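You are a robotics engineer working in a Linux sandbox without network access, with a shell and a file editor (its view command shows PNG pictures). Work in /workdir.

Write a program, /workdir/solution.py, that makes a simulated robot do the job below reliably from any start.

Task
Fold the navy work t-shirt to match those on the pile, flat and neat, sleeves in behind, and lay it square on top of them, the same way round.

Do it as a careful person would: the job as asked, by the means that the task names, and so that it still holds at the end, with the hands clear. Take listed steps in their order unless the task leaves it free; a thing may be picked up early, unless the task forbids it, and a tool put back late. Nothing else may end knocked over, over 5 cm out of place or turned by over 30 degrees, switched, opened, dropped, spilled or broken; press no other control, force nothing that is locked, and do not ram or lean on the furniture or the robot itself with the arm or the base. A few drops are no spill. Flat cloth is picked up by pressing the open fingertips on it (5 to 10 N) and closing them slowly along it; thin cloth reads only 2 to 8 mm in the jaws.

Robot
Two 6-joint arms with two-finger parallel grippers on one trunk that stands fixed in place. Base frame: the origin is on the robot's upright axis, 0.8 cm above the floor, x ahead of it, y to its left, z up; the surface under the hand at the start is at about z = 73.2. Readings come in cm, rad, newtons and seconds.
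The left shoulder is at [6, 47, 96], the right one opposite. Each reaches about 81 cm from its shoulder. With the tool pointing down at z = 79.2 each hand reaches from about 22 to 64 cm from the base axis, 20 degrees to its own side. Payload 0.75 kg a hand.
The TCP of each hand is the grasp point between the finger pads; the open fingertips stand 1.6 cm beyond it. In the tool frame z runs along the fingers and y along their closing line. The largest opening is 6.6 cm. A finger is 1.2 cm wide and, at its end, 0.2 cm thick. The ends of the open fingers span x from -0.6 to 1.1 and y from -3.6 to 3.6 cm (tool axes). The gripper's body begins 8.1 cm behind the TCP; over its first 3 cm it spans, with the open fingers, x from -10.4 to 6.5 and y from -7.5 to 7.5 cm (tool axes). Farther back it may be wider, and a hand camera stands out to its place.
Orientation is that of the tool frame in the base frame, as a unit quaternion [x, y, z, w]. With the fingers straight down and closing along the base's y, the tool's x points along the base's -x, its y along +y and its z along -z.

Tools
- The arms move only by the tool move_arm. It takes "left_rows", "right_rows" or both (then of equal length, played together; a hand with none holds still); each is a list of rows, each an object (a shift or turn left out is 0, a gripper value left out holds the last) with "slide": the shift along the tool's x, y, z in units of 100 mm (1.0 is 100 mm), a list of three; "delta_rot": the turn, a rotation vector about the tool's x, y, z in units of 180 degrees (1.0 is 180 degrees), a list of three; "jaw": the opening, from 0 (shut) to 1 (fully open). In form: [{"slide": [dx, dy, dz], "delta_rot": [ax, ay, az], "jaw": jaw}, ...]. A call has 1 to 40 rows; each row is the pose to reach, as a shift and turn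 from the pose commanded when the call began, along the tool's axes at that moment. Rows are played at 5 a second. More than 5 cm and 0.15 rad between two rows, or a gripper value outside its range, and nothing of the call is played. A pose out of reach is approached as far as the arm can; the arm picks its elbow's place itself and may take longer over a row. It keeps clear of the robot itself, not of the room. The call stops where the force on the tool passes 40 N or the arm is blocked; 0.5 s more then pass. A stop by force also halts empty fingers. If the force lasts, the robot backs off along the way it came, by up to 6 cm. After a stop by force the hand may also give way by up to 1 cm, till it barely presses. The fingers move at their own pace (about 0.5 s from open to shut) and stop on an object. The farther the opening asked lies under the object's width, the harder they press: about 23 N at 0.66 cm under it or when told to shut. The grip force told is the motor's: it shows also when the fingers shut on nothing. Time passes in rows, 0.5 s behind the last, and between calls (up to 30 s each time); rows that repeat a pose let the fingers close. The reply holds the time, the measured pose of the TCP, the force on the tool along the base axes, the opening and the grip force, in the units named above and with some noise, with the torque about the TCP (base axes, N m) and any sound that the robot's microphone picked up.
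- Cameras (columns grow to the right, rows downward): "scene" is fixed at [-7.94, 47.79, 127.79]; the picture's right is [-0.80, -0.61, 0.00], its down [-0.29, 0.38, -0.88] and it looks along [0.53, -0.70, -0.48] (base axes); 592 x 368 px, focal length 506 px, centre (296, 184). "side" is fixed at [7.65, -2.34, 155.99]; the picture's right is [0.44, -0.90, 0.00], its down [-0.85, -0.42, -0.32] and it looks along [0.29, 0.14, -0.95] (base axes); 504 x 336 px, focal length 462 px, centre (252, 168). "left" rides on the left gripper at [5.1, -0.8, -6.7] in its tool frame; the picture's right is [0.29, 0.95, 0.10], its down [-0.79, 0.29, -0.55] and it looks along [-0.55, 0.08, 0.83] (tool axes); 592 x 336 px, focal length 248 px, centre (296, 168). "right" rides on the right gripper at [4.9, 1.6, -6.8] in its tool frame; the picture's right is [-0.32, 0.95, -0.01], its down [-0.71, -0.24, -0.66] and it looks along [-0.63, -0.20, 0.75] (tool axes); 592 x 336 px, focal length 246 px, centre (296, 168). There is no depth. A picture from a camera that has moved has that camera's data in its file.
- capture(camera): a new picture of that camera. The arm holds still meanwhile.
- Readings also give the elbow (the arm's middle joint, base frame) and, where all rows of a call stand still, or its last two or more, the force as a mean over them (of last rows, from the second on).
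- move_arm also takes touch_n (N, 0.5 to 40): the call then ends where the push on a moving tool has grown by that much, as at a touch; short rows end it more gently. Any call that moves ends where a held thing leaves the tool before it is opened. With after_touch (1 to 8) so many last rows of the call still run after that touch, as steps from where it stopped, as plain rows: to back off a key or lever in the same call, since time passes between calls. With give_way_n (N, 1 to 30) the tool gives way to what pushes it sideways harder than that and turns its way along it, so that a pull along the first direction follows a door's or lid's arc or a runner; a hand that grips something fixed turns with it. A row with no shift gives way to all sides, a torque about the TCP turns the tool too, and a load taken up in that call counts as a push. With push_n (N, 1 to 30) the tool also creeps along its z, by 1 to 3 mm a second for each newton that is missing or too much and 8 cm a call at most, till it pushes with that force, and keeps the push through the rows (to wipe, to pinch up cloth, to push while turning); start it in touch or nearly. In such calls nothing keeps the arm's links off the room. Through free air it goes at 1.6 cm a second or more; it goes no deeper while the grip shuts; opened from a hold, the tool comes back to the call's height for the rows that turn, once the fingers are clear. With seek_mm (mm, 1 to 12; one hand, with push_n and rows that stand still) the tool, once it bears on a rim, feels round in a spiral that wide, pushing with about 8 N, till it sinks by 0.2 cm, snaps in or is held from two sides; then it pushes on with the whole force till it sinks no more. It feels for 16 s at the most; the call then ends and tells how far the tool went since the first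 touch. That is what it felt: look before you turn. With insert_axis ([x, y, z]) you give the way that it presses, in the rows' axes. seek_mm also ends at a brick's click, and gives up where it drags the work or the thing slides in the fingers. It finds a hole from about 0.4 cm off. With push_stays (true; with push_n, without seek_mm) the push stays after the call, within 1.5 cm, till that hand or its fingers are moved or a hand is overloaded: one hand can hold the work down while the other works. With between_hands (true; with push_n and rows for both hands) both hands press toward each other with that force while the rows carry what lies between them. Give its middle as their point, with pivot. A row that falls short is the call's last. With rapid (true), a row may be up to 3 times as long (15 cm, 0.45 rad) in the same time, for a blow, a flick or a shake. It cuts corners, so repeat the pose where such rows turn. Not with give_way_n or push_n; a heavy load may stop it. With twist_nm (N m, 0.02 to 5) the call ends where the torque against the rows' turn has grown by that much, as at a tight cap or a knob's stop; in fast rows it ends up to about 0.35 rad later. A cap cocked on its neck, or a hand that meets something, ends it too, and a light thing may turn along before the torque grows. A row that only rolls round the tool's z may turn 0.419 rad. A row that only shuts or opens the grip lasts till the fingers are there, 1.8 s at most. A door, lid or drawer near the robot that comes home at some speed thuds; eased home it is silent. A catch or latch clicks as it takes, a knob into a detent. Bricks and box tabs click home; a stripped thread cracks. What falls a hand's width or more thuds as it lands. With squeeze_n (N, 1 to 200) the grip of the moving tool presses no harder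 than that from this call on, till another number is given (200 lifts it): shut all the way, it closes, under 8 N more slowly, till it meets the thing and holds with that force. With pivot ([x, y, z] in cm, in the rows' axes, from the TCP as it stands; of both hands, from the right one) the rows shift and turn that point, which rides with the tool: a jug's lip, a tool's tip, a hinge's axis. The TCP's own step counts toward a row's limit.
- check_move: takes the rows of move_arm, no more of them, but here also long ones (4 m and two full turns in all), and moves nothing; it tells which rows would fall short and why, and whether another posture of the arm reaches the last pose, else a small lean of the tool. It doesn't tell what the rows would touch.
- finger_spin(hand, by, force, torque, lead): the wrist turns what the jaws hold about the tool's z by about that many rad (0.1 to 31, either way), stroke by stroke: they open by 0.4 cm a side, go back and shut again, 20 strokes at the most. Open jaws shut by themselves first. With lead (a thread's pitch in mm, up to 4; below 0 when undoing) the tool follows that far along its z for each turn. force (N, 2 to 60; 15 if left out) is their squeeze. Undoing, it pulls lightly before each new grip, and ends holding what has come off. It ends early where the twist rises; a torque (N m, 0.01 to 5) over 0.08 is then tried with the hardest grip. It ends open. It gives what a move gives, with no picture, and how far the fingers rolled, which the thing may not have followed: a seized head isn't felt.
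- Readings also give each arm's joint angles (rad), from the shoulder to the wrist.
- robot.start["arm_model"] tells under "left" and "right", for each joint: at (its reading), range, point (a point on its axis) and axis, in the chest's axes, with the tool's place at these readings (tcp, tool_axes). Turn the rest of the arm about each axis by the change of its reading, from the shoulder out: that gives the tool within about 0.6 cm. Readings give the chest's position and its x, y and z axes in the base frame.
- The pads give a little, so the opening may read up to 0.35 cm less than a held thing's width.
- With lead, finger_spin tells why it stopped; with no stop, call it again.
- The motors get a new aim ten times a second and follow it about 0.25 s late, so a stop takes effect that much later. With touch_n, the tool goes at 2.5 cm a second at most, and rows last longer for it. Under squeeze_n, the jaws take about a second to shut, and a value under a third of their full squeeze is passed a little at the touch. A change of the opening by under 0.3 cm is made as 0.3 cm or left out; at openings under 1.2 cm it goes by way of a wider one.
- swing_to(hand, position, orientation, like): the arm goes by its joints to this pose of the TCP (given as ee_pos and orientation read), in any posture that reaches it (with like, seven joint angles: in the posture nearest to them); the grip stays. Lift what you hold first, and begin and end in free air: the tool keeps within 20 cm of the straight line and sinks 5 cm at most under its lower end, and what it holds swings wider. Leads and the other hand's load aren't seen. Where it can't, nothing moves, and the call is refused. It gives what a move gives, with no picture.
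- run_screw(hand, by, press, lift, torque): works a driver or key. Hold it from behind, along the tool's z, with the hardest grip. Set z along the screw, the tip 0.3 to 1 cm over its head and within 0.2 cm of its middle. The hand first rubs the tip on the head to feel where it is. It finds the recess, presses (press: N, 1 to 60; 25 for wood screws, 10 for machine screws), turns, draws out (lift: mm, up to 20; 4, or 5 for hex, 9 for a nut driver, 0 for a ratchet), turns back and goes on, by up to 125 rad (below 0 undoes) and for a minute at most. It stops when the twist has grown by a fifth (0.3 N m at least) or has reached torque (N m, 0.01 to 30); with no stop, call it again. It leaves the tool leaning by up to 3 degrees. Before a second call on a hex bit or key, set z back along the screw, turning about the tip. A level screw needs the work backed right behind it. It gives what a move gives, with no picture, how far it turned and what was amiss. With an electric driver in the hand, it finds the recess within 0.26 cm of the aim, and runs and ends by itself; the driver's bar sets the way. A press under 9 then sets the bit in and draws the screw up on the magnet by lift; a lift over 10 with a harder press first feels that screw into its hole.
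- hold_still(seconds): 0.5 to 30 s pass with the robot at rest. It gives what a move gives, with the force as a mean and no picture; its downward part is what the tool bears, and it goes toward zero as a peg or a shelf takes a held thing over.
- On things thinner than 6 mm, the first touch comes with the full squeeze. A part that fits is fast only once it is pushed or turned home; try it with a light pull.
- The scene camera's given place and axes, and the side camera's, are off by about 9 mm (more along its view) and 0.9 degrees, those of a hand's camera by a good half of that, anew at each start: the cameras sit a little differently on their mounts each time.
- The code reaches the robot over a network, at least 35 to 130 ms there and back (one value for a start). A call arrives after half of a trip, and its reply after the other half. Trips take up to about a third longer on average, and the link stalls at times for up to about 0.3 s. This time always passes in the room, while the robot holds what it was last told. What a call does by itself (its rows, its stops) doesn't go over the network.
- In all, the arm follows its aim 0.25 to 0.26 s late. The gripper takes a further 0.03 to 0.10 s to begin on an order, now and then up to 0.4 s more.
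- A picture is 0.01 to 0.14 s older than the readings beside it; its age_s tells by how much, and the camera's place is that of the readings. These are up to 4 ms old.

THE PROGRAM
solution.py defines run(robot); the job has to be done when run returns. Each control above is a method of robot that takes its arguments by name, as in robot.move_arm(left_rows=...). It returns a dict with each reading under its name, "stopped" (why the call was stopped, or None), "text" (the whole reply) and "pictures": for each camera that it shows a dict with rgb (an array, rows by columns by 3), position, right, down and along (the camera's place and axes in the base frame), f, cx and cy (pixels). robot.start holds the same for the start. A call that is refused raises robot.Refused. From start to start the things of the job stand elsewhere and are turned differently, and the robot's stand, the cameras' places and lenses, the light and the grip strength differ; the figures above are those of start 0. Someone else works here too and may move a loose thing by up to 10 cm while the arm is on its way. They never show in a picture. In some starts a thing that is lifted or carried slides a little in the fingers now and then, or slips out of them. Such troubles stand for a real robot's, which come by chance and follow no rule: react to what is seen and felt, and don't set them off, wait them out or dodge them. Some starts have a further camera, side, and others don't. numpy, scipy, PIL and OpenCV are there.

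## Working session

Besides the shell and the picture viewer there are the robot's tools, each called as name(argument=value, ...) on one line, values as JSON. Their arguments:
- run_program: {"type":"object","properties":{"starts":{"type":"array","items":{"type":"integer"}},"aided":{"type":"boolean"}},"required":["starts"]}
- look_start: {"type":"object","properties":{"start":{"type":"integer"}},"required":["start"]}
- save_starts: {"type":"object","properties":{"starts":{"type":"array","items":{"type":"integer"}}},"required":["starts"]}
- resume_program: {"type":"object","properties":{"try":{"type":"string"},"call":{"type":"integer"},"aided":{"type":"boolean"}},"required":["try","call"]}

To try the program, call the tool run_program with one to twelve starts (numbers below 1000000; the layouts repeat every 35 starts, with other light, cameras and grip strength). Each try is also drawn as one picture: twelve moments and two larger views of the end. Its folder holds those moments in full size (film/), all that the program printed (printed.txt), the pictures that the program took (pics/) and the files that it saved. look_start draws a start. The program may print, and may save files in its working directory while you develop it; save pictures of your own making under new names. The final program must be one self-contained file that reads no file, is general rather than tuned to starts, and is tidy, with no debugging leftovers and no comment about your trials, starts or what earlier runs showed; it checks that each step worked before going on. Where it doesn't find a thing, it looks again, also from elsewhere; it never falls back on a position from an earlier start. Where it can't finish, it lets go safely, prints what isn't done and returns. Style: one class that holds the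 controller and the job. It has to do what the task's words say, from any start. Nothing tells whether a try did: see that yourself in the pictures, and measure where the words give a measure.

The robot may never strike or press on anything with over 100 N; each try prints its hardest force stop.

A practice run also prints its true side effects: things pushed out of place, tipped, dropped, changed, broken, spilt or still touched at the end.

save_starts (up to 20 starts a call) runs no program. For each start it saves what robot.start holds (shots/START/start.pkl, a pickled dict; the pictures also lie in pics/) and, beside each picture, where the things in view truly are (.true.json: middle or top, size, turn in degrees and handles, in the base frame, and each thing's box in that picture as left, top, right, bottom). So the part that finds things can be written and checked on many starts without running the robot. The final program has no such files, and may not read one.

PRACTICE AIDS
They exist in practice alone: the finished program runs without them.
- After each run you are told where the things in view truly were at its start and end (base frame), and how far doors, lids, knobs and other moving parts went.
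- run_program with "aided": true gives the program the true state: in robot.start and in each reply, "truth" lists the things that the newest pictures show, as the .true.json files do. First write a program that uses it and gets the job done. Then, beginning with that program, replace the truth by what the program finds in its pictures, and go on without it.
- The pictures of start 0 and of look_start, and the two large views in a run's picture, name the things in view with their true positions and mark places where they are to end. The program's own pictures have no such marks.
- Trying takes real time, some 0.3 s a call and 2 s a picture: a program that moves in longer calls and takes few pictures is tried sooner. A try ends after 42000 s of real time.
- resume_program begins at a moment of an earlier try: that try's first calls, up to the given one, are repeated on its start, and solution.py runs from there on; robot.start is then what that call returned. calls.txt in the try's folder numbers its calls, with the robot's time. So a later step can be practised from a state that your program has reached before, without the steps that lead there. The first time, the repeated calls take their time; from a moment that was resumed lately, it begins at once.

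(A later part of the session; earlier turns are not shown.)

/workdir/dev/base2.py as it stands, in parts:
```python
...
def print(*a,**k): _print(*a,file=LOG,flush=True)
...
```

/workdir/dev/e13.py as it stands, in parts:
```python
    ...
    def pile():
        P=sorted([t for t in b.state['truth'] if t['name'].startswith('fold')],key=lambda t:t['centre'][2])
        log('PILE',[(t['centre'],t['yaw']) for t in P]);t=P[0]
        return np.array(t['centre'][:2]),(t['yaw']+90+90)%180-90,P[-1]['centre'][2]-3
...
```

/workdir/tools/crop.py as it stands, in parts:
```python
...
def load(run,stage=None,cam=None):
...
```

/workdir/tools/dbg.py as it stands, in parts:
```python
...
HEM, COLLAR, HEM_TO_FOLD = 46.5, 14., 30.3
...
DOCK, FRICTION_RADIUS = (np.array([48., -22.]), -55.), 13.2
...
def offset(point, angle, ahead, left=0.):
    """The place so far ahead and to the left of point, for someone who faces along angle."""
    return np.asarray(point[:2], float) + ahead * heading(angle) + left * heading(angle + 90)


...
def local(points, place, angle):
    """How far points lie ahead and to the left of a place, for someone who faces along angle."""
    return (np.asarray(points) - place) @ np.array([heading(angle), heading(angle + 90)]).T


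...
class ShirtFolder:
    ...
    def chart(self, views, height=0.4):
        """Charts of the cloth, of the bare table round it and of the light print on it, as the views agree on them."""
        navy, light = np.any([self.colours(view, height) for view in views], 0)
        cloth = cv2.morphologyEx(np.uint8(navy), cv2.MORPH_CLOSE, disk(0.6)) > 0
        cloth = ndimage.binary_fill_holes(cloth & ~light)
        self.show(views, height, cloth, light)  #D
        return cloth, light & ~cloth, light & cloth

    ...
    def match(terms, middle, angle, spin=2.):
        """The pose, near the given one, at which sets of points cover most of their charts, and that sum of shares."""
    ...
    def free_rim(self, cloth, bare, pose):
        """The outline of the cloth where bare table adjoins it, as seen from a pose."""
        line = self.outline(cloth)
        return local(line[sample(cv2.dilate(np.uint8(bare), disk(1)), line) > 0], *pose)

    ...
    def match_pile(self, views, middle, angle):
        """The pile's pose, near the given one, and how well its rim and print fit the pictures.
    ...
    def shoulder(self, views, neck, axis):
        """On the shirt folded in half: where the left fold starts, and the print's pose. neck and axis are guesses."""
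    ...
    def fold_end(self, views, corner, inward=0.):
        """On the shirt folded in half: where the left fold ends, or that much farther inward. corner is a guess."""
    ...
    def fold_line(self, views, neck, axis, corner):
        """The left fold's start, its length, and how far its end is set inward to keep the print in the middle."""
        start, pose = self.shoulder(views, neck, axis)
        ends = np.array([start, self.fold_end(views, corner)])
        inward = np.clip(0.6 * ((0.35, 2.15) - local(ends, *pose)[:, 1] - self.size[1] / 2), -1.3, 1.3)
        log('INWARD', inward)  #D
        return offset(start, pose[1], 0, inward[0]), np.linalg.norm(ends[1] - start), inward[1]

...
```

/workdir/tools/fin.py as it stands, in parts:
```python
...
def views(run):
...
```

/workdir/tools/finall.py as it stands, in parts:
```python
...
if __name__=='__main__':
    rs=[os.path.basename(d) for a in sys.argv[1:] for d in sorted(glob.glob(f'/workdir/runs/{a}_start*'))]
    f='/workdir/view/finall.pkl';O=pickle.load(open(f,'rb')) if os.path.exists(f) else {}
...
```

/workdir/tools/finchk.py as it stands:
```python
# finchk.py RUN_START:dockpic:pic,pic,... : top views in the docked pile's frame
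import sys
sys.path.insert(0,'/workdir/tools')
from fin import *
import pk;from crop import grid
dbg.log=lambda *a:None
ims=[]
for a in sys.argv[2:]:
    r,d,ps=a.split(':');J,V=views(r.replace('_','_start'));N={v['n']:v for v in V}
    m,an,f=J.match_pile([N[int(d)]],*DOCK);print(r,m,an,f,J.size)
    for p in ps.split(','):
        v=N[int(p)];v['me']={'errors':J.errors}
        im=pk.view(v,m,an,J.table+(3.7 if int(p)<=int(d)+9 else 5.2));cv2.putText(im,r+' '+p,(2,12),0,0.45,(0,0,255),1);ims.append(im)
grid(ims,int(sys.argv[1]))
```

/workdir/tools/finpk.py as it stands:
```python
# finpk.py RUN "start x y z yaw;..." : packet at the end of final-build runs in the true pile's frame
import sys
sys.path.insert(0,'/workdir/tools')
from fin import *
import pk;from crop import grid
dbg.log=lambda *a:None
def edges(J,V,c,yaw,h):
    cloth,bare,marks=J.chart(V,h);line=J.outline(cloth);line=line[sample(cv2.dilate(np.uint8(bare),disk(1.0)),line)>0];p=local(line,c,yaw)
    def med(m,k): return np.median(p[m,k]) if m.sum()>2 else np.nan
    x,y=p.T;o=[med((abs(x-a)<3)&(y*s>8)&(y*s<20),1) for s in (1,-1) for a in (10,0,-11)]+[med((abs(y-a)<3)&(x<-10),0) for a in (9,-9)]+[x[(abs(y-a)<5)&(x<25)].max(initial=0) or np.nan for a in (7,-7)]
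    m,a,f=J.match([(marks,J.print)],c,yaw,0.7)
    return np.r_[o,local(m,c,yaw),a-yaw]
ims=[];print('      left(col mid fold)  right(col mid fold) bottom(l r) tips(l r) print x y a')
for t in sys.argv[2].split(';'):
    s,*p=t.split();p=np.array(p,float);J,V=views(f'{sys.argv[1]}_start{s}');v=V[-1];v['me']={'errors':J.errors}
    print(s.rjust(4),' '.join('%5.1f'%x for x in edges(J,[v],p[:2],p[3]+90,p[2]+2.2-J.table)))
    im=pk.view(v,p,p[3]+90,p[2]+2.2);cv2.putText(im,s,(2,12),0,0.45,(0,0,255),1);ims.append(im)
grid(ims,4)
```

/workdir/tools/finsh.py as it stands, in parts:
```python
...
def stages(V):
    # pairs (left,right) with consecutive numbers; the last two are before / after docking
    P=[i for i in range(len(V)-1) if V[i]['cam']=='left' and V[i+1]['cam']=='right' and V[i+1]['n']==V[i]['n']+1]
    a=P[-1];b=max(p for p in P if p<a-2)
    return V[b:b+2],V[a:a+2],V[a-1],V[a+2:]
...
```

View /workdir/view/a.png

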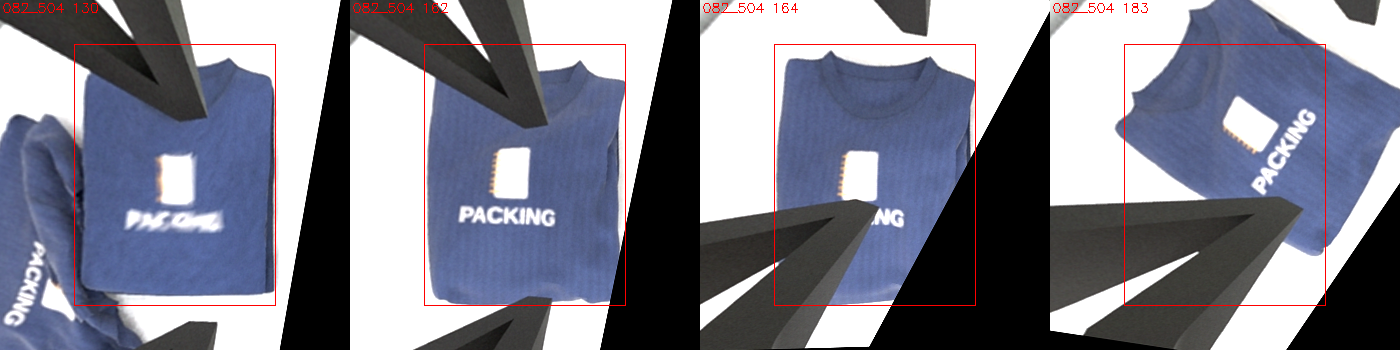

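run_program(starts=[508,509,510,511,512,513,514,515,516,517,518,519])

```text
start 508: the program ran to its end; ended at 240 s after 138 calls; force stops 0; side effects: none; picture: runs/084_start508/film.png
truly, at the start (base frame, cm): navy work t-shirt middle [40.7, 5.9, 76.1], its own corners (two of the hem, then the upper outer ends) [[26.6, -7.8, 74.5], [26.7, 21.9, 74.8], [49.3, 28.6, 74.8], [41.7, -13.1, 76.8]], the middle of its top edge [54.1, 8.6, 75.2], 32% lying open
truly, at the end (base frame, cm): navy work t-shirt middle [45.2, -43.7, 79.6], its own corners (two of the hem, then the upper outer ends) [[53.4, -44.7, 78.9], [57.4, -47.1, 79.0], [54.7, -42.4, 79.9], [50.3, -50.2, 78.6]], the middle of its top edge [64.9, -43.8, 78.5], 29% lying open; folded work t-shirt middle [46.6, -43.6, 77.3], turned -91.0 degrees; folded work t-shirt middle [47.9, -44.4, 75.3], turned -92.0 degrees; punch comb middle [54.5, 66.2, 77.9], turned -93.0 degrees

start 509: the program ran to its end; ended at 234 s after 141 calls; force stops 0; side effects: none; picture: runs/084_start509/film.png
truly, at the start (base frame, cm): navy work t-shirt middle [46.3, 1.0, 75.1], its own corners (two of the hem, then the upper outer ends) [[29.9, -9.8, 73.6], [35.6, 19.3, 73.8], [59.0, 21.7, 73.8], [43.7, -17.9, 75.8]], the middle of its top edge [60.0, 1.2, 74.2], 32% lying open
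truly, at the end (base frame, cm): navy work t-shirt middle [41.8, -44.7, 78.5], its own corners (two of the hem, then the upper outer ends) [[50.8, -48.3, 77.7], [52.9, -53.0, 77.7], [50.7, -42.3, 78.6], [48.7, -51.3, 77.7]], the middle of its top edge [60.6, -48.6, 77.5], 30% lying open; folded work t-shirt middle [43.1, -44.8, 76.3], turned -104.0 degrees; folded work t-shirt middle [43.8, -46.3, 74.3], turned -105.0 degrees; punch comb middle [59.1, 61.8, 76.9], turned -96.0 degrees

start 510: the program ran to its end; ended at 220 s after 134 calls; force stops 0; side effects: none; picture: runs/084_start510/film.png
truly, at the start (base frame, cm): navy work t-shirt middle [48.2, 4.3, 75.6], its own corners (two of the hem, then the upper outer ends) [[35.4, -10.6, 74.0], [32.9, 19.0, 74.3], [54.9, 27.7, 74.3], [50.9, -14.5, 76.3]], the middle of its top edge [61.3, 8.2, 74.7], 32% lying open
truly, at the end (base frame, cm): navy work t-shirt middle [56.7, -36.5, 79.0], its own corners (two of the hem, then the upper outer ends) [[65.7, -39.3, 78.6], [65.7, -44.2, 79.0], [64.9, -37.1, 79.7], [63.7, -41.4, 77.9]], the middle of its top edge [74.7, -42.9, 76.7], 30% lying open; folded work t-shirt middle [56.5, -36.5, 76.8], turned -108.0 degrees; folded work t-shirt middle [57.1, -36.9, 74.8], turned -109.0 degrees

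start 511: the program ran to its end; ended at 252 s after 151 calls; force stops 0; side effects: none; picture: runs/084_start511/film.png
truly, at the start (base frame, cm): navy work t-shirt middle [36.2, -8.9, 76.4], its own corners (two of the hem, then the upper outer ends) [[23.5, -23.9, 74.9], [20.9, 5.7, 75.1], [42.7, 14.4, 75.1], [39.0, -27.8, 77.1]], the middle of its top edge [49.3, -5.0, 75.5], 32% lying open; folded work t-shirt middle [50.0, -52.7, 77.6], turned -96.0 degrees
truly, at the end (base frame, cm): navy work t-shirt middle [47.7, -54.0, 79.8], its own corners (two of the hem, then the upper outer ends) [[58.8, -53.2, 79.3], [58.3, -59.0, 79.7], [54.3, -51.3, 79.6], [54.5, -59.5, 79.1]], the middle of its top edge [66.9, -55.7, 78.8], 29% lying open; folded work t-shirt middle [49.3, -54.4, 77.6], turned -98.0 degrees; punch comb middle [49.0, 58.1, 78.3], turned -91.0 degrees; folded work t-shirt middle [50.3, -56.1, 75.6], turned -98.0 degrees; punch comb middle [49.1, 62.9, 78.4], turned -91.0 degrees; punch comb middle [49.2, 67.7, 78.4], turned -91.0 degrees

start 512: the program ran to its end; ended at 255 s after 159 calls; force stops 0; side effects: none; picture: runs/084_start512/film.png
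truly, at the start (base frame, cm): navy work t-shirt middle [41.8, 15.9, 75.7], its own corners (two of the hem, then the upper outer ends) [[32.9, -1.6, 74.2], [23.5, 26.5, 74.4], [42.7, 40.2, 74.4], [48.9, -1.8, 76.4]], the middle of its top edge [53.7, 22.8, 74.8], 32% lying open; folded work t-shirt middle [47.2, -30.8, 76.9], turned -94.0 degrees; folded work t-shirt middle [47.6, -32.0, 74.9], turned -96.0 degrees
truly, at the end (base frame, cm): navy work t-shirt middle [44.4, -29.4, 79.1], its own corners (two of the hem, then the upper outer ends) [[53.9, -27.8, 79.8], [56.9, -34.9, 78.3], [52.6, -27.2, 79.3], [51.7, -35.3, 78.0]], the middle of its top edge [63.4, -29.3, 78.1], 29% lying open; folded work t-shirt middle [46.2, -29.4, 76.9], turned -93.0 degrees; folded work t-shirt middle [47.2, -31.1, 74.9], turned -95.0 degrees

start 513: the program ran to its end; ended at 225 s after 135 calls; force stops 0; side effects: none; picture: runs/084_start513/film.png
truly, at the start (base frame, cm): navy work t-shirt middle [44.5, -7.0, 75.9], its own corners (two of the hem, then the upper outer ends) [[29.7, -19.9, 74.4], [31.4, 9.7, 74.6], [54.3, 15.2, 74.6], [44.5, -26.0, 76.6]], the middle of its top edge [58.1, -5.0, 75.0], 32% lying open; folded work t-shirt middle [46.6, -46.5, 77.1], turned -108.0 degrees
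truly, at the end (base frame, cm): navy work t-shirt middle [43.0, -47.4, 79.3], its own corners (two of the hem, then the upper outer ends) [[53.9, -49.8, 78.6], [53.5, -54.6, 78.6], [51.3, -46.0, 79.0], [46.6, -56.6, 78.2]], the middle of its top edge [61.1, -53.1, 78.3], 28% lying open; folded work t-shirt middle [44.9, -47.9, 77.1], turned -110.0 degrees; folded work t-shirt middle [45.6, -48.6, 75.1], turned -112.0 degrees; punch comb middle [63.8, 57.5, 77.7], turned -96.0 degrees

start 514: the program ran to its end; ended at 232 s after 136 calls; force stops 0; side effects: none; picture: runs/084_start514/film.png
truly, at the start (base frame, cm): navy work t-shirt middle [49.0, 5.7, 76.7], its own corners (two of the hem, then the upper outer ends) [[32.1, -4.3, 75.1], [39.3, 24.5, 75.4], [62.8, 25.7, 75.4], [45.5, -13.0, 77.4]], the middle of its top edge [62.7, 5.1, 75.8], 32% lying open
truly, at the end (base frame, cm): navy work t-shirt middle [47.2, -48.8, 80.1], its own corners (two of the hem, then the upper outer ends) [[60.3, -46.3, 79.2], [59.0, -53.0, 79.1], [55.5, -51.0, 79.4], [52.6, -55.8, 79.0]], the middle of its top edge [65.9, -50.5, 79.1], 29% lying open; folded work t-shirt middle [47.8, -48.8, 77.9], turned -100.0 degrees; folded work t-shirt middle [48.9, -50.4, 75.9], turned -100.0 degrees

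start 515: the program ran to its end; ended at 242 s after 143 calls; force stops 0; side effects: none; picture: runs/084_start515/film.png
truly, at the start (base frame, cm): navy work t-shirt middle [41.9, 9.7, 74.8], its own corners (two of the hem, then the upper outer ends) [[30.7, -6.5, 73.3], [25.1, 22.6, 73.5], [46.0, 33.6, 73.6], [46.5, -8.8, 75.5]], the middle of its top edge [54.6, 14.9, 73.9], 31% lying open
truly, at the end (base frame, cm): navy work t-shirt middle [48.1, -36.0, 78.1], its own corners (two of the hem, then the upper outer ends) [[58.0, -32.2, 78.3], [61.7, -40.0, 77.5], [54.8, -33.5, 78.6], [57.3, -39.2, 77.1]], the middle of its top edge [66.6, -32.5, 77.2], 30% lying open; folded work t-shirt middle [48.1, -35.7, 76.0], turned -80.0 degrees; folded work t-shirt middle [49.2, -35.8, 74.0], turned -85.0 degrees

start 516: the program ran to its end; ended at 253 s after 158 calls; force stops 0; side effects: none; picture: runs/084_start516/film.png
truly, at the start (base frame, cm): navy work t-shirt middle [38.3, 3.0, 75.2], its own corners (two of the hem, then the upper outer ends) [[27.3, -13.3, 73.6], [21.4, 15.8, 73.9], [42.1, 27.0, 73.9], [43.2, -15.4, 75.9]], the middle of its top edge [50.9, 8.4, 74.3], 32% lying open; folded work t-shirt middle [41.8, -41.3, 76.4], turned -89.0 degrees; folded work t-shirt middle [42.4, -42.1, 74.3], turned -92.0 degrees
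truly, at the end (base frame, cm): navy work t-shirt middle [40.5, -40.3, 78.5], its own corners (two of the hem, then the upper outer ends) [[51.6, -37.7, 77.8], [53.1, -46.6, 77.6], [48.5, -38.8, 78.6], [49.7, -44.5, 77.4]], the middle of its top edge [59.4, -40.5, 77.5], 30% lying open; folded work t-shirt middle [41.1, -40.7, 76.4], turned -89.0 degrees; folded work t-shirt middle [41.6, -41.6, 74.3], turned -91.0 degrees; punch comb middle [44.8, 62.8, 77.0], turned -90.0 degrees; punch comb middle [44.8, 67.6, 77.1], turned -90.0 degrees; punch comb middle [44.8, 72.4, 77.1], turned -90.0 degrees

start 517: the program ran to its end; ended at 249 s after 155 calls; force stops 0; side effects: none; picture: runs/084_start517/film.png
truly, at the start (base frame, cm): navy work t-shirt middle [48.2, 3.9, 76.7], its own corners (two of the hem, then the upper outer ends) [[34.8, -10.5, 75.1], [33.6, 19.2, 75.4], [55.8, 26.9, 75.4], [50.1, -15.1, 77.4]], the middle of its top edge [61.5, 7.2, 75.8], 32% lying open
truly, at the end (base frame, cm): navy work t-shirt middle [56.4, -42.8, 80.1], its own corners (two of the hem, then the upper outer ends) [[70.8, -41.8, 79.1], [68.5, -47.2, 79.0], [64.1, -40.3, 80.7], [62.6, -50.0, 79.0]], the middle of its top edge [74.2, -45.1, 79.1], 28% lying open; folded work t-shirt middle [56.8, -42.6, 77.9], turned -100.0 degrees; folded work t-shirt middle [58.0, -44.2, 75.9], turned -101.0 degrees

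start 518: the program ran to its end; ended at 251 s after 155 calls; force stops 0; side effects: none; picture: runs/084_start518/film.png
truly, at the start (base frame, cm): navy work t-shirt middle [46.7, -12.2, 75.8], its own corners (two of the hem, then the upper outer ends) [[33.5, -26.8, 74.3], [31.8, 2.8, 74.5], [53.9, 11.0, 74.5], [48.9, -31.2, 76.5]], the middle of its top edge [59.9, -8.7, 74.9], 31% lying open; folded work t-shirt middle [52.9, -52.0, 77.0], turned -70.0 degrees; folded work t-shirt middle [53.2, -53.1, 75.0], turned -73.0 degrees
truly, at the end (base frame, cm): navy work t-shirt middle [50.5, -54.2, 79.3], its own corners (two of the hem, then the upper outer ends) [[59.6, -48.9, 79.0], [65.4, -53.7, 78.2], [60.7, -52.8, 78.2], [54.9, -58.6, 78.7]], the middle of its top edge [67.9, -46.5, 78.2], 29% lying open; folded work t-shirt middle [52.9, -53.4, 77.0], turned -73.0 degrees; folded work t-shirt middle [52.7, -54.0, 75.0], turned -74.0 degrees; punch comb middle [61.0, 56.0, 77.6], turned -91.0 degrees; punch comb middle [61.1, 60.8, 77.7], turned -91.0 degrees

start 519: the program ran to its end; ended at 262 s after 149 calls; force stops 0; side effects: none; picture: runs/084_start519/film.png
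truly, at the start (base frame, cm): navy work t-shirt middle [42.0, 5.8, 75.2], its own corners (two of the hem, then the upper outer ends) [[30.6, -10.1, 73.7], [25.5, 19.1, 73.9], [46.6, 29.7, 74.0], [46.4, -12.7, 75.9]], the middle of its top edge [54.8, 10.8, 74.3], 32% lying open
truly, at the end (base frame, cm): navy work t-shirt middle [42.9, -38.6, 78.8], its own corners (two of the hem, then the upper outer ends) [[49.7, -40.0, 79.2], [52.8, -39.1, 79.6], [52.1, -34.8, 79.5], [54.1, -42.7, 77.7]], the middle of its top edge [62.2, -36.8, 77.6], 29% lying open; folded work t-shirt middle [45.7, -38.5, 76.4], turned -84.0 degrees; folded work t-shirt middle [46.9, -39.1, 74.4], turned -84.0 degrees
```

save_starts(starts=[508,509,510,511,512,513,514,515,516,517,518,519])

```text
shots/508: start.pkl, pics/000_scene.true.json, pics/000_right.true.json, pics/000_left.true.json, pics/000_side.true.json
shots/509: start.pkl, pics/000_scene.true.json, pics/000_right.true.json, pics/000_left.true.json, pics/000_side.true.json
shots/510: start.pkl, pics/000_scene.true.json, pics/000_right.true.json, pics/000_left.true.json, pics/000_side.true.json
shots/511: start.pkl, pics/000_scene.true.json, pics/000_right.true.json, pics/000_left.true.json, pics/000_side.true.json
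shots/512: start.pkl, pics/000_scene.true.json, pics/000_right.true.json, pics/000_left.true.json, pics/000_side.true.json
shots/513: start.pkl, pics/000_scene.true.json, pics/000_right.true.json, pics/000_left.true.json, pics/000_side.true.json
shots/514: start.pkl, pics/000_scene.true.json, pics/000_right.true.json, pics/000_left.true.json, pics/000_side.true.json
shots/515: start.pkl, pics/000_scene.true.json, pics/000_right.true.json, pics/000_left.true.json, pics/000_side.true.json
shots/516: start.pkl, pics/000_scene.true.json, pics/000_right.true.json, pics/000_left.true.json, pics/000_side.true.json
shots/517: start.pkl, pics/000_scene.true.json, pics/000_right.true.json, pics/000_left.true.json, pics/000_side.true.json
shots/518: start.pkl, pics/000_scene.true.json, pics/000_right.true.json, pics/000_left.true.json, pics/000_side.true.json
shots/519: start.pkl, pics/000_scene.true.json, pics/000_right.true.json, pics/000_left.true.json, pics/000_side.true.json
```

```bash
cd /workdir; cat runs/084_*/printed.txt | sort | uniq -c; python3 tools/finpk.py 084 "508 46.6 -43.6 77.3 -91;509 43.1 -44.8 76.3 -104;510 56.5 -36.5 76.8 -108;511 49.3 -54.4 77.6 -98;512 46.2 -29.4 76.9 -93;513 44.9 -47.9 77.1 -110;514 47.8 -48.8 77.9 -100;515 48.1 -35.7 76.0 -80;516 41.1 -40.7 76.4 -89;517 56.8 -42.6 77.9 -100;518 52.9 -53.4 77.0 -73;519 45.7 -38.5 76.4 -84"
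cat > tools/fint.py <<'E'
# fint.py "start mx my mz nx ny px py pz yaw;..." : true middle and neck in the pile's frame
import sys,numpy as np
for t in sys.argv[1].split(';'):
    s,*v=t.split();v=np.array(v,float);m,n,p=v[:3],v[3:5],v[5:]
    a=np.radians(p[3]+90);M=np.array([[np.cos(a),-np.sin(a)],[np.sin(a),np.cos(a)]])
    print(s,'mid',np.round((m[:2]-p[:2])@M,1),'dz %.1f'%(m[2]-p[2]),'neck',np.round((n-p[:2])@M,1))
E
python3 tools/fint.py "508 45.2 -43.7 79.6 64.9 -43.8 46.6 -43.6 77.3 -91;509 41.8 -44.7 78.5 60.6 -48.6 43.1 -44.8 76.3 -104;510 56.7 -36.5 79 74.7 -42.9 56.5 -36.5 76.8 -108;511 47.7 -54 79.8 66.9 -55.7 49.3 -54.4 77.6 -98;512 44.4 -29.4 79.1 63.4 -29.3 46.2 -29.4 76.9 -93;513 43 -47.4 79.3 61.1 -53.1 44.9 -47.9 77.1 -110;514 47.2 -48.8 80.1 65.9 -50.5 47.8 -48.8 77.9 -100;515 48.1 -36 78.1 66.6 -32.5 48.1 -35.7 76.0 -80;516 40.5 -40.3 78.5 59.4 -40.5 41.1 -40.7 76.4 -89;517 56.4 -42.8 80.1 74.2 -45.1 56.8 -42.6 77.9 -100;518 50.5 -54.2 79.3 67.9 -46.5 52.9 -53.4 77.0 -73;519 42.9 -38.6 78.8 62.2 -36.8 45.7 -38.5 76.4 -84"
```

```text
      left(col mid fold)  right(col mid fold) bottom(l r) tips(l r) print x y a
 508   nan  13.3  13.2 -13.4 -13.6 -14.6 -17.5 -17.0  18.6  18.8   3.2   1.0   2.3
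 509  14.6  14.1  13.0 -13.1 -13.3 -13.8 -18.4 -17.1  17.9  17.8   2.3   0.7   1.9
 510  14.1  14.8  14.6   nan -14.3 -14.1 -17.1 -17.2  19.2  18.8   5.1  -0.0  -3.4
 511   nan   nan  13.8 -12.5 -13.3 -14.3 -18.8 -17.6  18.9  19.7   2.5   1.7   4.6
 512  14.3   nan  13.6 -13.8 -13.5 -14.0 -18.4 -17.4  17.3  17.5   2.0   1.2  -1.2
 513  13.1  13.0  12.5 -14.1 -13.7 -13.9 -18.8 -18.4  18.0  17.6   0.4   0.7   0.3
 514  14.6   nan  12.8 -13.8 -13.6 -13.9 -18.2 -17.9  17.5  18.3   2.0   0.9   2.5
 515  14.2   nan  13.4 -14.1 -13.8 -14.2 -17.0 -17.6  18.0  18.3   3.7   0.8   0.3
 516  14.5   nan  14.1 -14.8 -14.5 -13.7   nan -17.6  20.3  19.4   3.2   0.7  -4.9
 517  13.9   nan  12.5 -13.7 -13.4 -13.4 -17.6 -18.0  18.4  17.6   1.3   0.7   1.4
 518   nan  13.7  13.3 -13.2 -12.8 -13.0 -20.6 -18.8  15.6  18.1  -0.1   1.4   5.9
 519  14.5  13.9  13.4 -13.4 -13.4 -14.2   nan   nan  18.1  17.4   1.4   1.2   2.5
508 mid [-1.4 -0.1] dz 2.3 neck [18.3  0.1]
509 mid [-1.3 -0.2] dz 2.2 neck [17.9  0.5]
510 mid [0.2 0.1] dz 2.2 neck [19.3 -0.5]
511 mid [-1.6  0.2] dz 2.2 neck [17.6  1.2]
512 mid [-1.8 -0.1] dz 2.2 neck [17.2  1. ]
513 mid [-2.  -0.2] dz 2.2 neck [17.   0.7]
514 mid [-0.6 -0.1] dz 2.2 neck [18.1  1.5]
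515 mid [-0.1 -0.3] dz 2.1 neck [18.8 -0.1]
516 mid [-0.6  0.4] dz 2.1 neck [18.3 -0.1]
517 mid [-0.4 -0.3] dz 2.2 neck [17.6  0.6]
518 mid [-2.5 -0.1] dz 2.3 neck [16.4  2.2]
519 mid [-2.8  0.2] dz 2.4 neck [16.6 -0. ]
```

View /workdir/view/a.png

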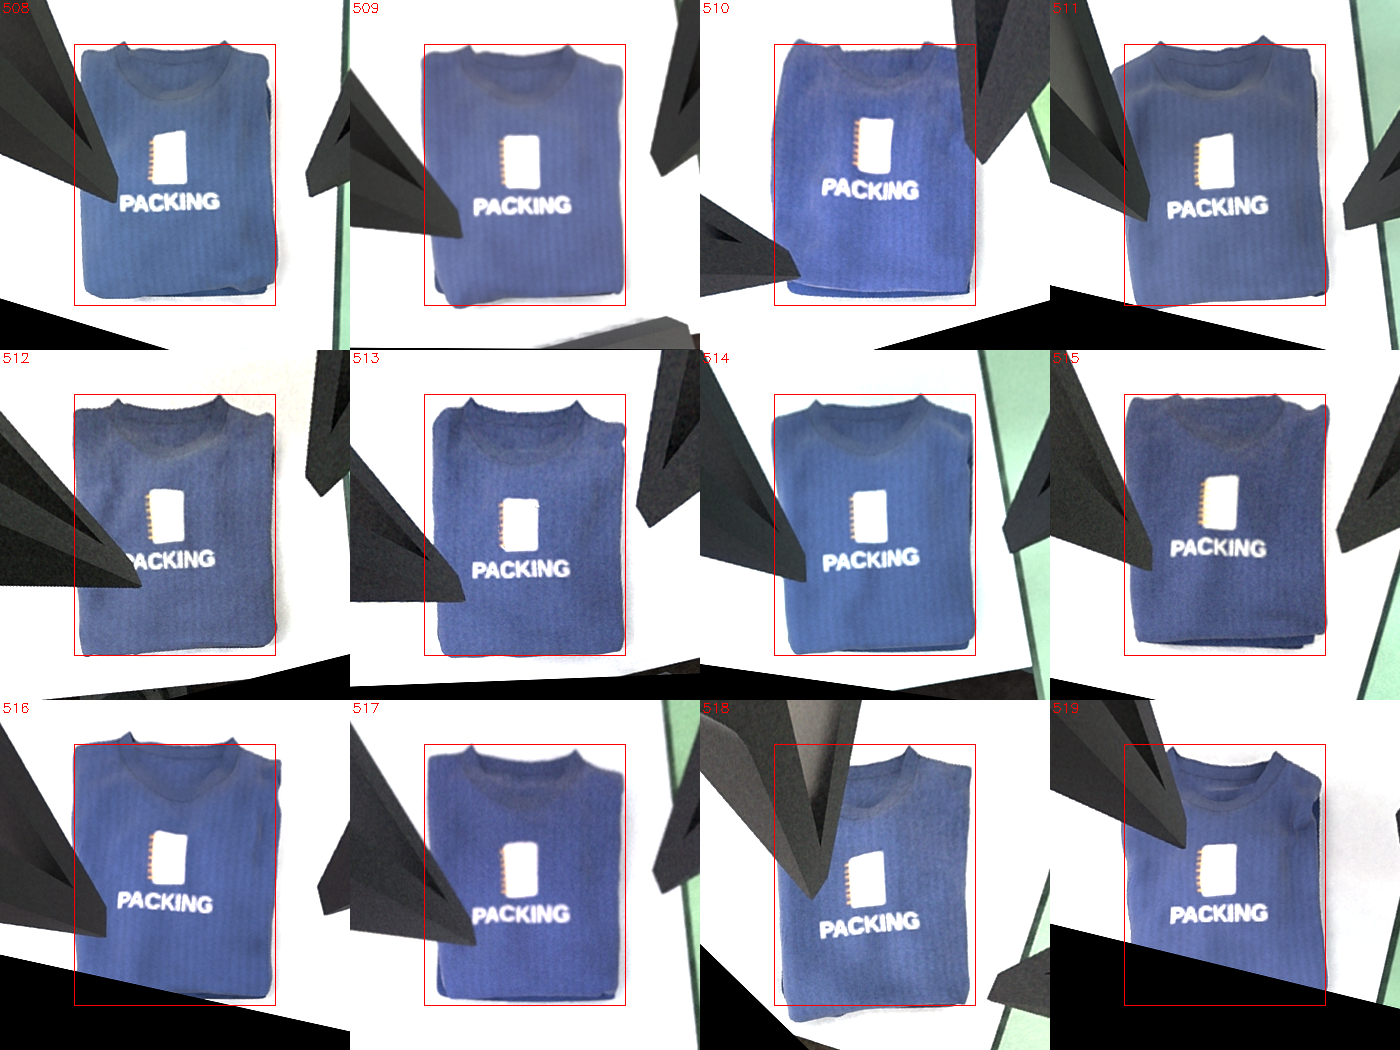

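```bash
cd /workdir && for s in 510 518 519; do echo $s $(ls runs/084_start$s/pics/*.png | xargs -n1 basename | tail -n +33 | sed 's/_left.png/L/;s/_right.png/R/' | tr '\n' ' '); done; cat tools/finsh.py; ls runs/084_start518/film
```

```text
510 086R 098L 099R 102R 112R 118R 122L 123R 127R 152R 154R 161R
518 100L 101R 104R 114R 121R 127R 130L 131R 135R 163R 165R 172R 178R 184R
519 096L 097R 100R 110R 116R 122R 126L 127R 130R 154R 156R 163R 169R 175R 177R
# finsh.py RUN_START ... : the half-folded shirt before and after docking, with the pinch spots
import sys
sys.path.insert(0,'/workdir/tools')
from fin import *
from crop import grid,top
dbg.log=lambda *a:None
def stages(V):
    # pairs (left,right) with consecutive numbers; the last two are before / after docking
    P=[i for i in range(len(V)-1) if V[i]['cam']=='left' and V[i+1]['cam']=='right' and V[i+1]['n']==V[i]['n']+1]
    a=P[-1];b=max(p for p in P if p<a-2)
    return V[b:b+2],V[a:a+2],V[a-1],V[a+2:]
if __name__=='__main__':
  ims=[]
  for r in sys.argv[1:]:
    J,V=views(r.replace('_','_start'));B,A,D,R=stages(V)
    neck,axis=np.array([32.,-5.]),14.;corner=offset(neck,axis,35.5,HEM/2)
    J.pile=(np.array([45,-48.]),0.)
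    sh,w0,w1=J.shoulder(B,neck,axis),J.fold_end(B,corner),J.fold_end(A,corner)
    print(r,sh.round(1),w0.round(1),w1.round(1),'%.1f %.1f'%(np.linalg.norm(w0-sh),np.linalg.norm(w1-sh)))
    for v,w in ((B[1],w0),(B[0],w0),(A[0],w1),(R[0],w1)):
        v['me']={'errors':J.errors,'table':J.table};res=6;im=top(v,20,78,-22,42,0.4,res)
        for p in (sh,w):cv2.circle(im,(int((42-p[1])*res),int((78-p[0])*res)),3,(0,0,255),-1)
        cv2.putText(im,r+' %d'%v['n'],(2,12),0,0.45,(0,0,255),1);ims.append(im)
  grid(ims,4)
00_0s.png
01_15s.png
02_31s.png
03_49s.png
04_73s.png
05_90s.png
06_103s.png
07_127s.png
08_151s.png
09_178s.png
10_215s.png
11_251s.png
```

```bash
cd /workdir && python3 tools/finchk.py 3 084_510:118:118,152,154 084_518:127:127,163,165 084_519:122:122,154,156; python3 - <<'E'
import cv2,numpy as np
ims=[cv2.imread(f'/workdir/runs/084_start{s}/film.png')[600:] for s in (510,518,519)]
cv2.imwrite('/workdir/view/b.png',np.vstack(ims))
E
```

```text
084_510 [ 45.1 -22.5] -52.46246433199008 1.1791811 [36.49 27.93]
084_518 [ 47.2  -22.15] -55.65538974645484 1.1368582 [36.19 28.11]
084_519 [ 45.6  -21.85] -52.97556117664438 1.2155657 [35.98 27.67]
```

View /workdir/view/a.png

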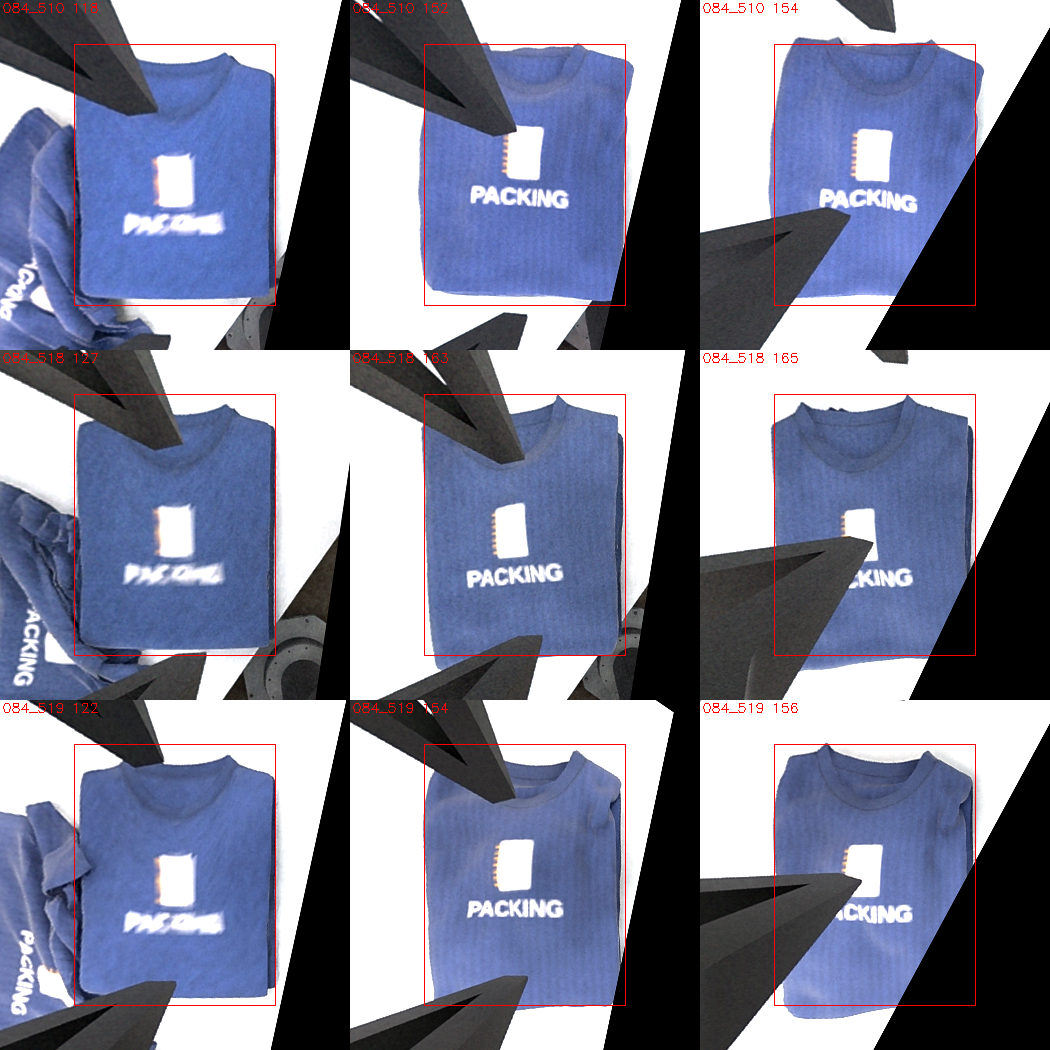

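View /workdir/view/b.png

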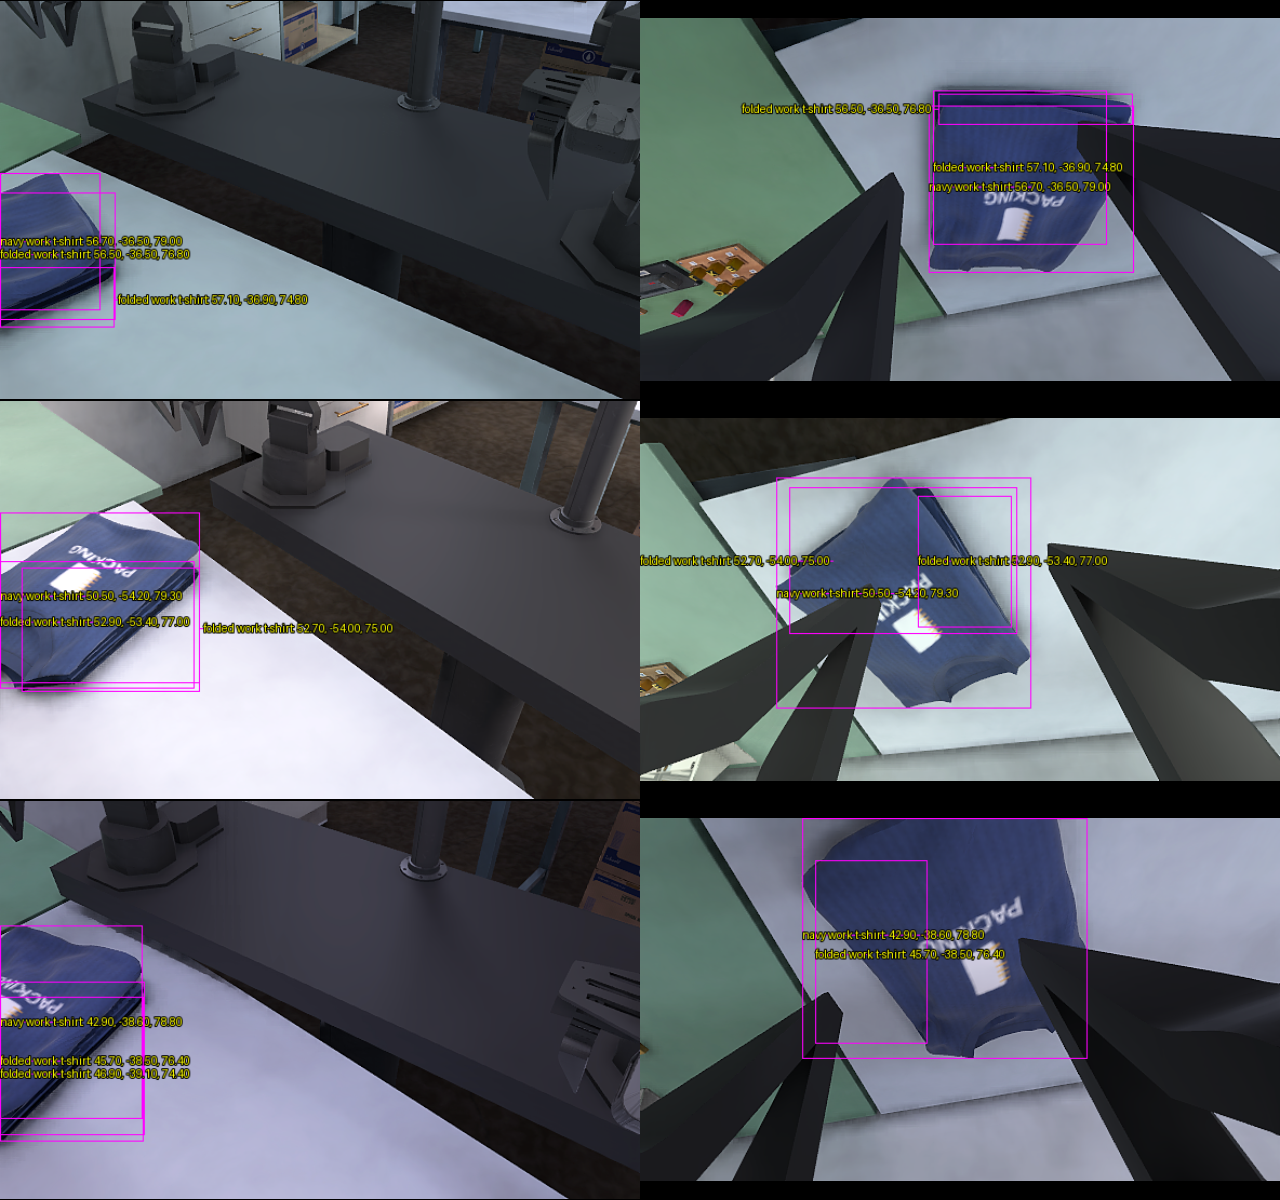

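```bash
cd /workdir
cat > tools/fin2.py <<'E'
# fin2.py RUNS : per-try measures of final-build runs (from 082 on)
import sys
sys.path.insert(0,'/workdir/tools')
from finsh import *
from multiprocessing import Pool
def one(r):
  try:
    J,V=views(r)
    B,A,D,R=stages(V);o=dict(r=r,size=J.size,home=J.home,edge=J.edge(8))
    neck,axis=np.array([32.,-5.]),14.;corner=offset(neck,axis,35.5,HEM/2)
    J.pile=(np.array([45,-48.]),0.)
    o['sh'],o['L'],inw=J.fold_line(B,neck,axis,corner);o['pose']=J.shoulder(B,neck,axis)[1]
    o['w0'],o['w1']=J.fold_end(B,corner,inw),J.fold_end(A,corner,inw);o['inw']=inw
    J.pile=J.match_pile([D],*DOCK)[:2];o['dock']=J.pile
    I=[R[i:i+2] for i in range(1,len(R)-1) if R[i+1]['n']==R[i]['n']+2 and R[i]['n']-R[i-1]['n']>8];o['calls']=I[0][0]['n']-R[0]['n'];o['ins']=[];o['I']=[[v['n'] for v in i] for i in I];o['D']=D['n']
    for vs in I:
        cloth,bare,marks=J.chart(vs,J.height+1.5);line=J.free_rim(cloth,bare,J.pile);ahead,left=line.T
        e=ahead[(abs(left-8.5)<3)&(ahead<-8)],ahead[(abs(left-10)<1.5)&(ahead>8)]
        m,a,f=J.match([(marks,J.print)],*J.pile,0.7)
        o['ins'].append([*map(np.median,e),(abs(line)-J.size/2).max(),*local(m,*J.pile),a-J.pile[1]])
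    return o
  except Exception as e: print(r,repr(e));return None
if __name__=='__main__':
    rs=[os.path.basename(d) for a in sys.argv[1:] for d in sorted(glob.glob(f'/workdir/runs/{a}_start*'))]
    f='/workdir/view/fin2.pkl';O=pickle.load(open(f,'rb')) if os.path.exists(f) else {}
    with Pool(4) as P:
        for o in P.imap(one,[r for r in rs if r not in O]):
            if o: O[o['r']]=o
    pickle.dump(O,open(f,'wb'))
    print('start size edge L | sh(print frame) w0 | dock | bottom top beyond px py pa miss')
    for r in rs:
        if r not in O: continue
        o=O[r];F=lambda v:' '.join('%5.1f'%x for x in v)
        print(r[-3:],F([*o['size'],o['edge'],o['L']]),'|',F(local([o['sh'],o['w0']],*o['pose']).ravel()),'|',F([*(o['dock'][0]-DOCK[0]),o['dock'][1]-DOCK[1]]),'|',*[F([*i,(i[0]+i[1])/2])+' |' for i in o['ins']])
E
python3 tools/fin2.py 082 084; head -c 1500 runs/084_start510/calls.txt
```

```text
start size edge L | sh(print frame) w0 | dock | bottom top beyond px py pa miss
496  34.8  27.3  22.4  28.6 |   9.7 -13.5 -18.8 -11.6 |  -1.1  -1.4   6.8 | -17.8  17.2   1.0   1.8   1.4   2.5  -0.3 |
497  36.2  27.8  19.3  28.7 |   9.1 -13.6 -19.5 -11.5 |  -2.4   0.2   1.9 | -19.4  17.8   1.6   2.8   1.3   1.7  -0.8 |
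498  36.4  28.0  19.8  27.6 |  10.2 -13.5 -17.5 -12.2 |  -2.1   0.2   3.7 | -17.2  18.1   1.7   2.3   1.1  -1.4   0.4 |
499  34.7  26.5  18.2  28.8 |  10.2 -12.8 -18.6 -11.5 |   1.2   1.5   8.4 | -18.5  16.8   1.8   1.7   2.3  -4.7  -0.8 |
500  36.4  27.8  17.6  28.3 |   9.7 -13.4 -18.6 -12.1 |   2.0   0.3   6.7 | -19.0  17.2   1.0   2.3   3.1  -2.4  -0.9 |
501  35.1  27.6  16.6  27.2 |  10.3 -13.3 -16.8 -11.7 |  -3.2   0.4   3.3 | -19.1  17.4   1.5   0.8   1.8  -3.8  -0.8 |
502  35.1  27.4  21.7  28.5 |   8.2 -13.5 -20.0 -11.0 |   1.8   1.7   8.4 | -17.5  18.8   1.4   3.7   1.3  -0.0   0.7 |
503  36.1  27.9  26.7  27.6 |   9.6 -13.8 -17.7 -11.1 |  -1.8  -0.2   0.1 | -18.3  16.9   1.5   1.0   1.4  -0.4  -0.7 |
504  34.5  27.3  17.8  26.8 |   9.7 -13.3 -17.0 -11.2 |  -1.2  -1.5   2.5 | -18.3  16.4   1.2   0.7   2.3  -0.5  -0.9 |
505  36.0  27.7  20.4  28.2 |   8.9 -13.6 -19.3 -11.9 |  -2.2   0.3   2.0 | -17.0  19.2   2.0   2.3   1.5  -3.2   1.1 |
506  36.1  28.0  17.2  26.4 |  10.0 -13.5 -16.5 -12.3 |   0.9  -2.5   6.7 | -18.0  17.1   0.8   1.6   0.5  -0.2  -0.5 |
507  35.8  27.7  22.9  28.1 |   9.1 -13.7 -18.8 -11.5 |  -3.4   0.6   2.6 | -18.2  16.5   1.2   1.5   0.1  -1.3  -0.8 |
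508  35.6  27.5  19.6  26.8 |   8.8 -13.5 -17.9 -11.6 |  -1.8   0.2   2.1 | -17.9  17.7   0.8   2.1   1.8  -0.8  -0.1 |
509  36.3  27.7  20.2  27.3 |   8.5 -13.4 -18.6 -11.4 |  -2.9   0.4   1.9 | -18.1  18.0   0.7   2.1   0.6   0.0  -0.1 |
510  36.5  27.9  24.7  28.3 |   9.9 -12.9 -18.3 -11.7 |  -2.9  -0.5   2.5 | -17.0  19.5   1.4   3.6   0.2  -4.8   1.3 |
511  36.2  27.2  17.0  28.5 |   9.9 -13.1 -18.6 -11.9 |  -1.8   0.4  -3.3 | -18.6  17.2   1.1   1.6   1.3  -2.0  -0.7 |
512  35.9  27.9  20.4  27.5 |   9.3 -13.5 -18.2 -11.9 |  -2.9   0.3   2.0 | -18.5  17.3   0.7   1.8   1.5   0.8  -0.6 |
513  36.7  27.8  25.6  28.5 |  11.4 -13.5 -17.1 -12.2 |  -3.1  -0.5   1.6 | -18.9  17.5   1.0   0.2   1.6  -0.5  -0.7 |
514  36.3  27.7  22.9  28.8 |  10.1 -13.5 -18.7 -12.0 |  -2.5  -1.2   3.3 | -18.2  17.6   1.5   1.9   1.9  -0.3  -0.3 |
515  36.1  28.0  18.3  27.9 |   9.9 -13.5 -18.0 -11.9 |  -1.3   1.8   2.1 | -17.1  18.4   1.2   3.0   1.8   1.2   0.6 |
516  36.3  28.0  17.8  28.0 |   9.8 -13.5 -18.1 -11.8 |   0.8   0.5   4.8 | -17.6  18.5   1.8   2.7   1.7  -1.9   0.5 |
517  36.3  27.7  26.6  28.8 |  11.3 -13.6 -17.5 -11.6 |  -1.8  -0.3   1.9 | -17.6  17.9   1.0   1.1   1.4  -1.4   0.1 |
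518  36.2  28.1  27.5  28.8 |  10.8 -13.7 -17.8 -11.9 |  -0.8  -0.2  -0.7 | -20.5  16.9   2.6  -0.4   2.2   3.9  -1.8 |
519  36.0  27.7  19.0  28.6 |   9.2 -13.6 -19.3 -11.9 |  -2.4   0.2   2.0 | -20.3  17.3   2.4   1.8   1.5  -1.0  -1.5 |
1 1.3 s swing_to
2 1.3 s capture
3 3.2 s swing_to
4 3.2 s capture
5 3.3 s capture
6 3.3 s capture
7 4.5 s swing_to
8 4.6 s capture
9 5.9 s swing_to
10 5.9 s capture
11 7.0 s swing_to
12 7.1 s capture
13 9.1 s swing_to
14 9.1 s capture
15 10.3 s swing_to
16 10.4 s capture
17 11.9 s swing_to
18 11.9 s capture
19 13.1 s swing_to
20 13.2 s capture
21 14.5 s swing_to
22 14.5 s capture
23 15.6 s swing_to
24 15.7 s capture
25 17.7 s swing_to
26 17.7 s capture
27 18.9 s swing_to
28 19.0 s capture
29 20.5 s swing_to
30 20.5 s capture
31 25.8 s move_arm
32 26.7 s move_arm
33 27.9 s move_arm
34 28.6 s move_arm
35 29.4 s move_arm
36 30.8 s move_arm
37 32.1 s move_arm
38 33.1 s move_arm
39 34.2 s move_arm
40 35.0 s move_arm
41 35.8 s move_arm
42 37.1 s move_arm
43 39.0 s move_arm
44 39.9 s move_arm
45 41.1 s move_arm
46 42.9 s move_arm
47 44.2 s move_arm
48 46.2 s move_arm
49 46.2 s capture
50 49.8 s move_arm
51 49.8 s capture
52 49.9 s capture
53 51.3 s move_arm
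54 51.4 s capture
55 51.4 s capture
56 53.4 s move_arm
57 53.5 s capture
58 53.6 s capture
59 54.6 s move_arm
60 55.7 s move_arm
61 58.6 s move_arm
62 59.7 s move_arm
63 64.8 s move_arm
64 72.9 s move_arm
65 74.6 s move_arm
66 78.6 s move_arm
67 78.6 s capture
68 78.7 s capture
69 80.3 s move_arm
70 80.3 s capture
71 80.4 s capture
72 82.5 s move_arm
73 82.6 s capture
74 82.7 s capture
75 83.6 s move_arm
76 84.8 s move_arm
77 88.0 s move_arm
78 89.2 s move_arm
79 92.8 s move_arm
80 97.9 s move_arm
81 99.7 s move_arm
82 102.4 s mo
```

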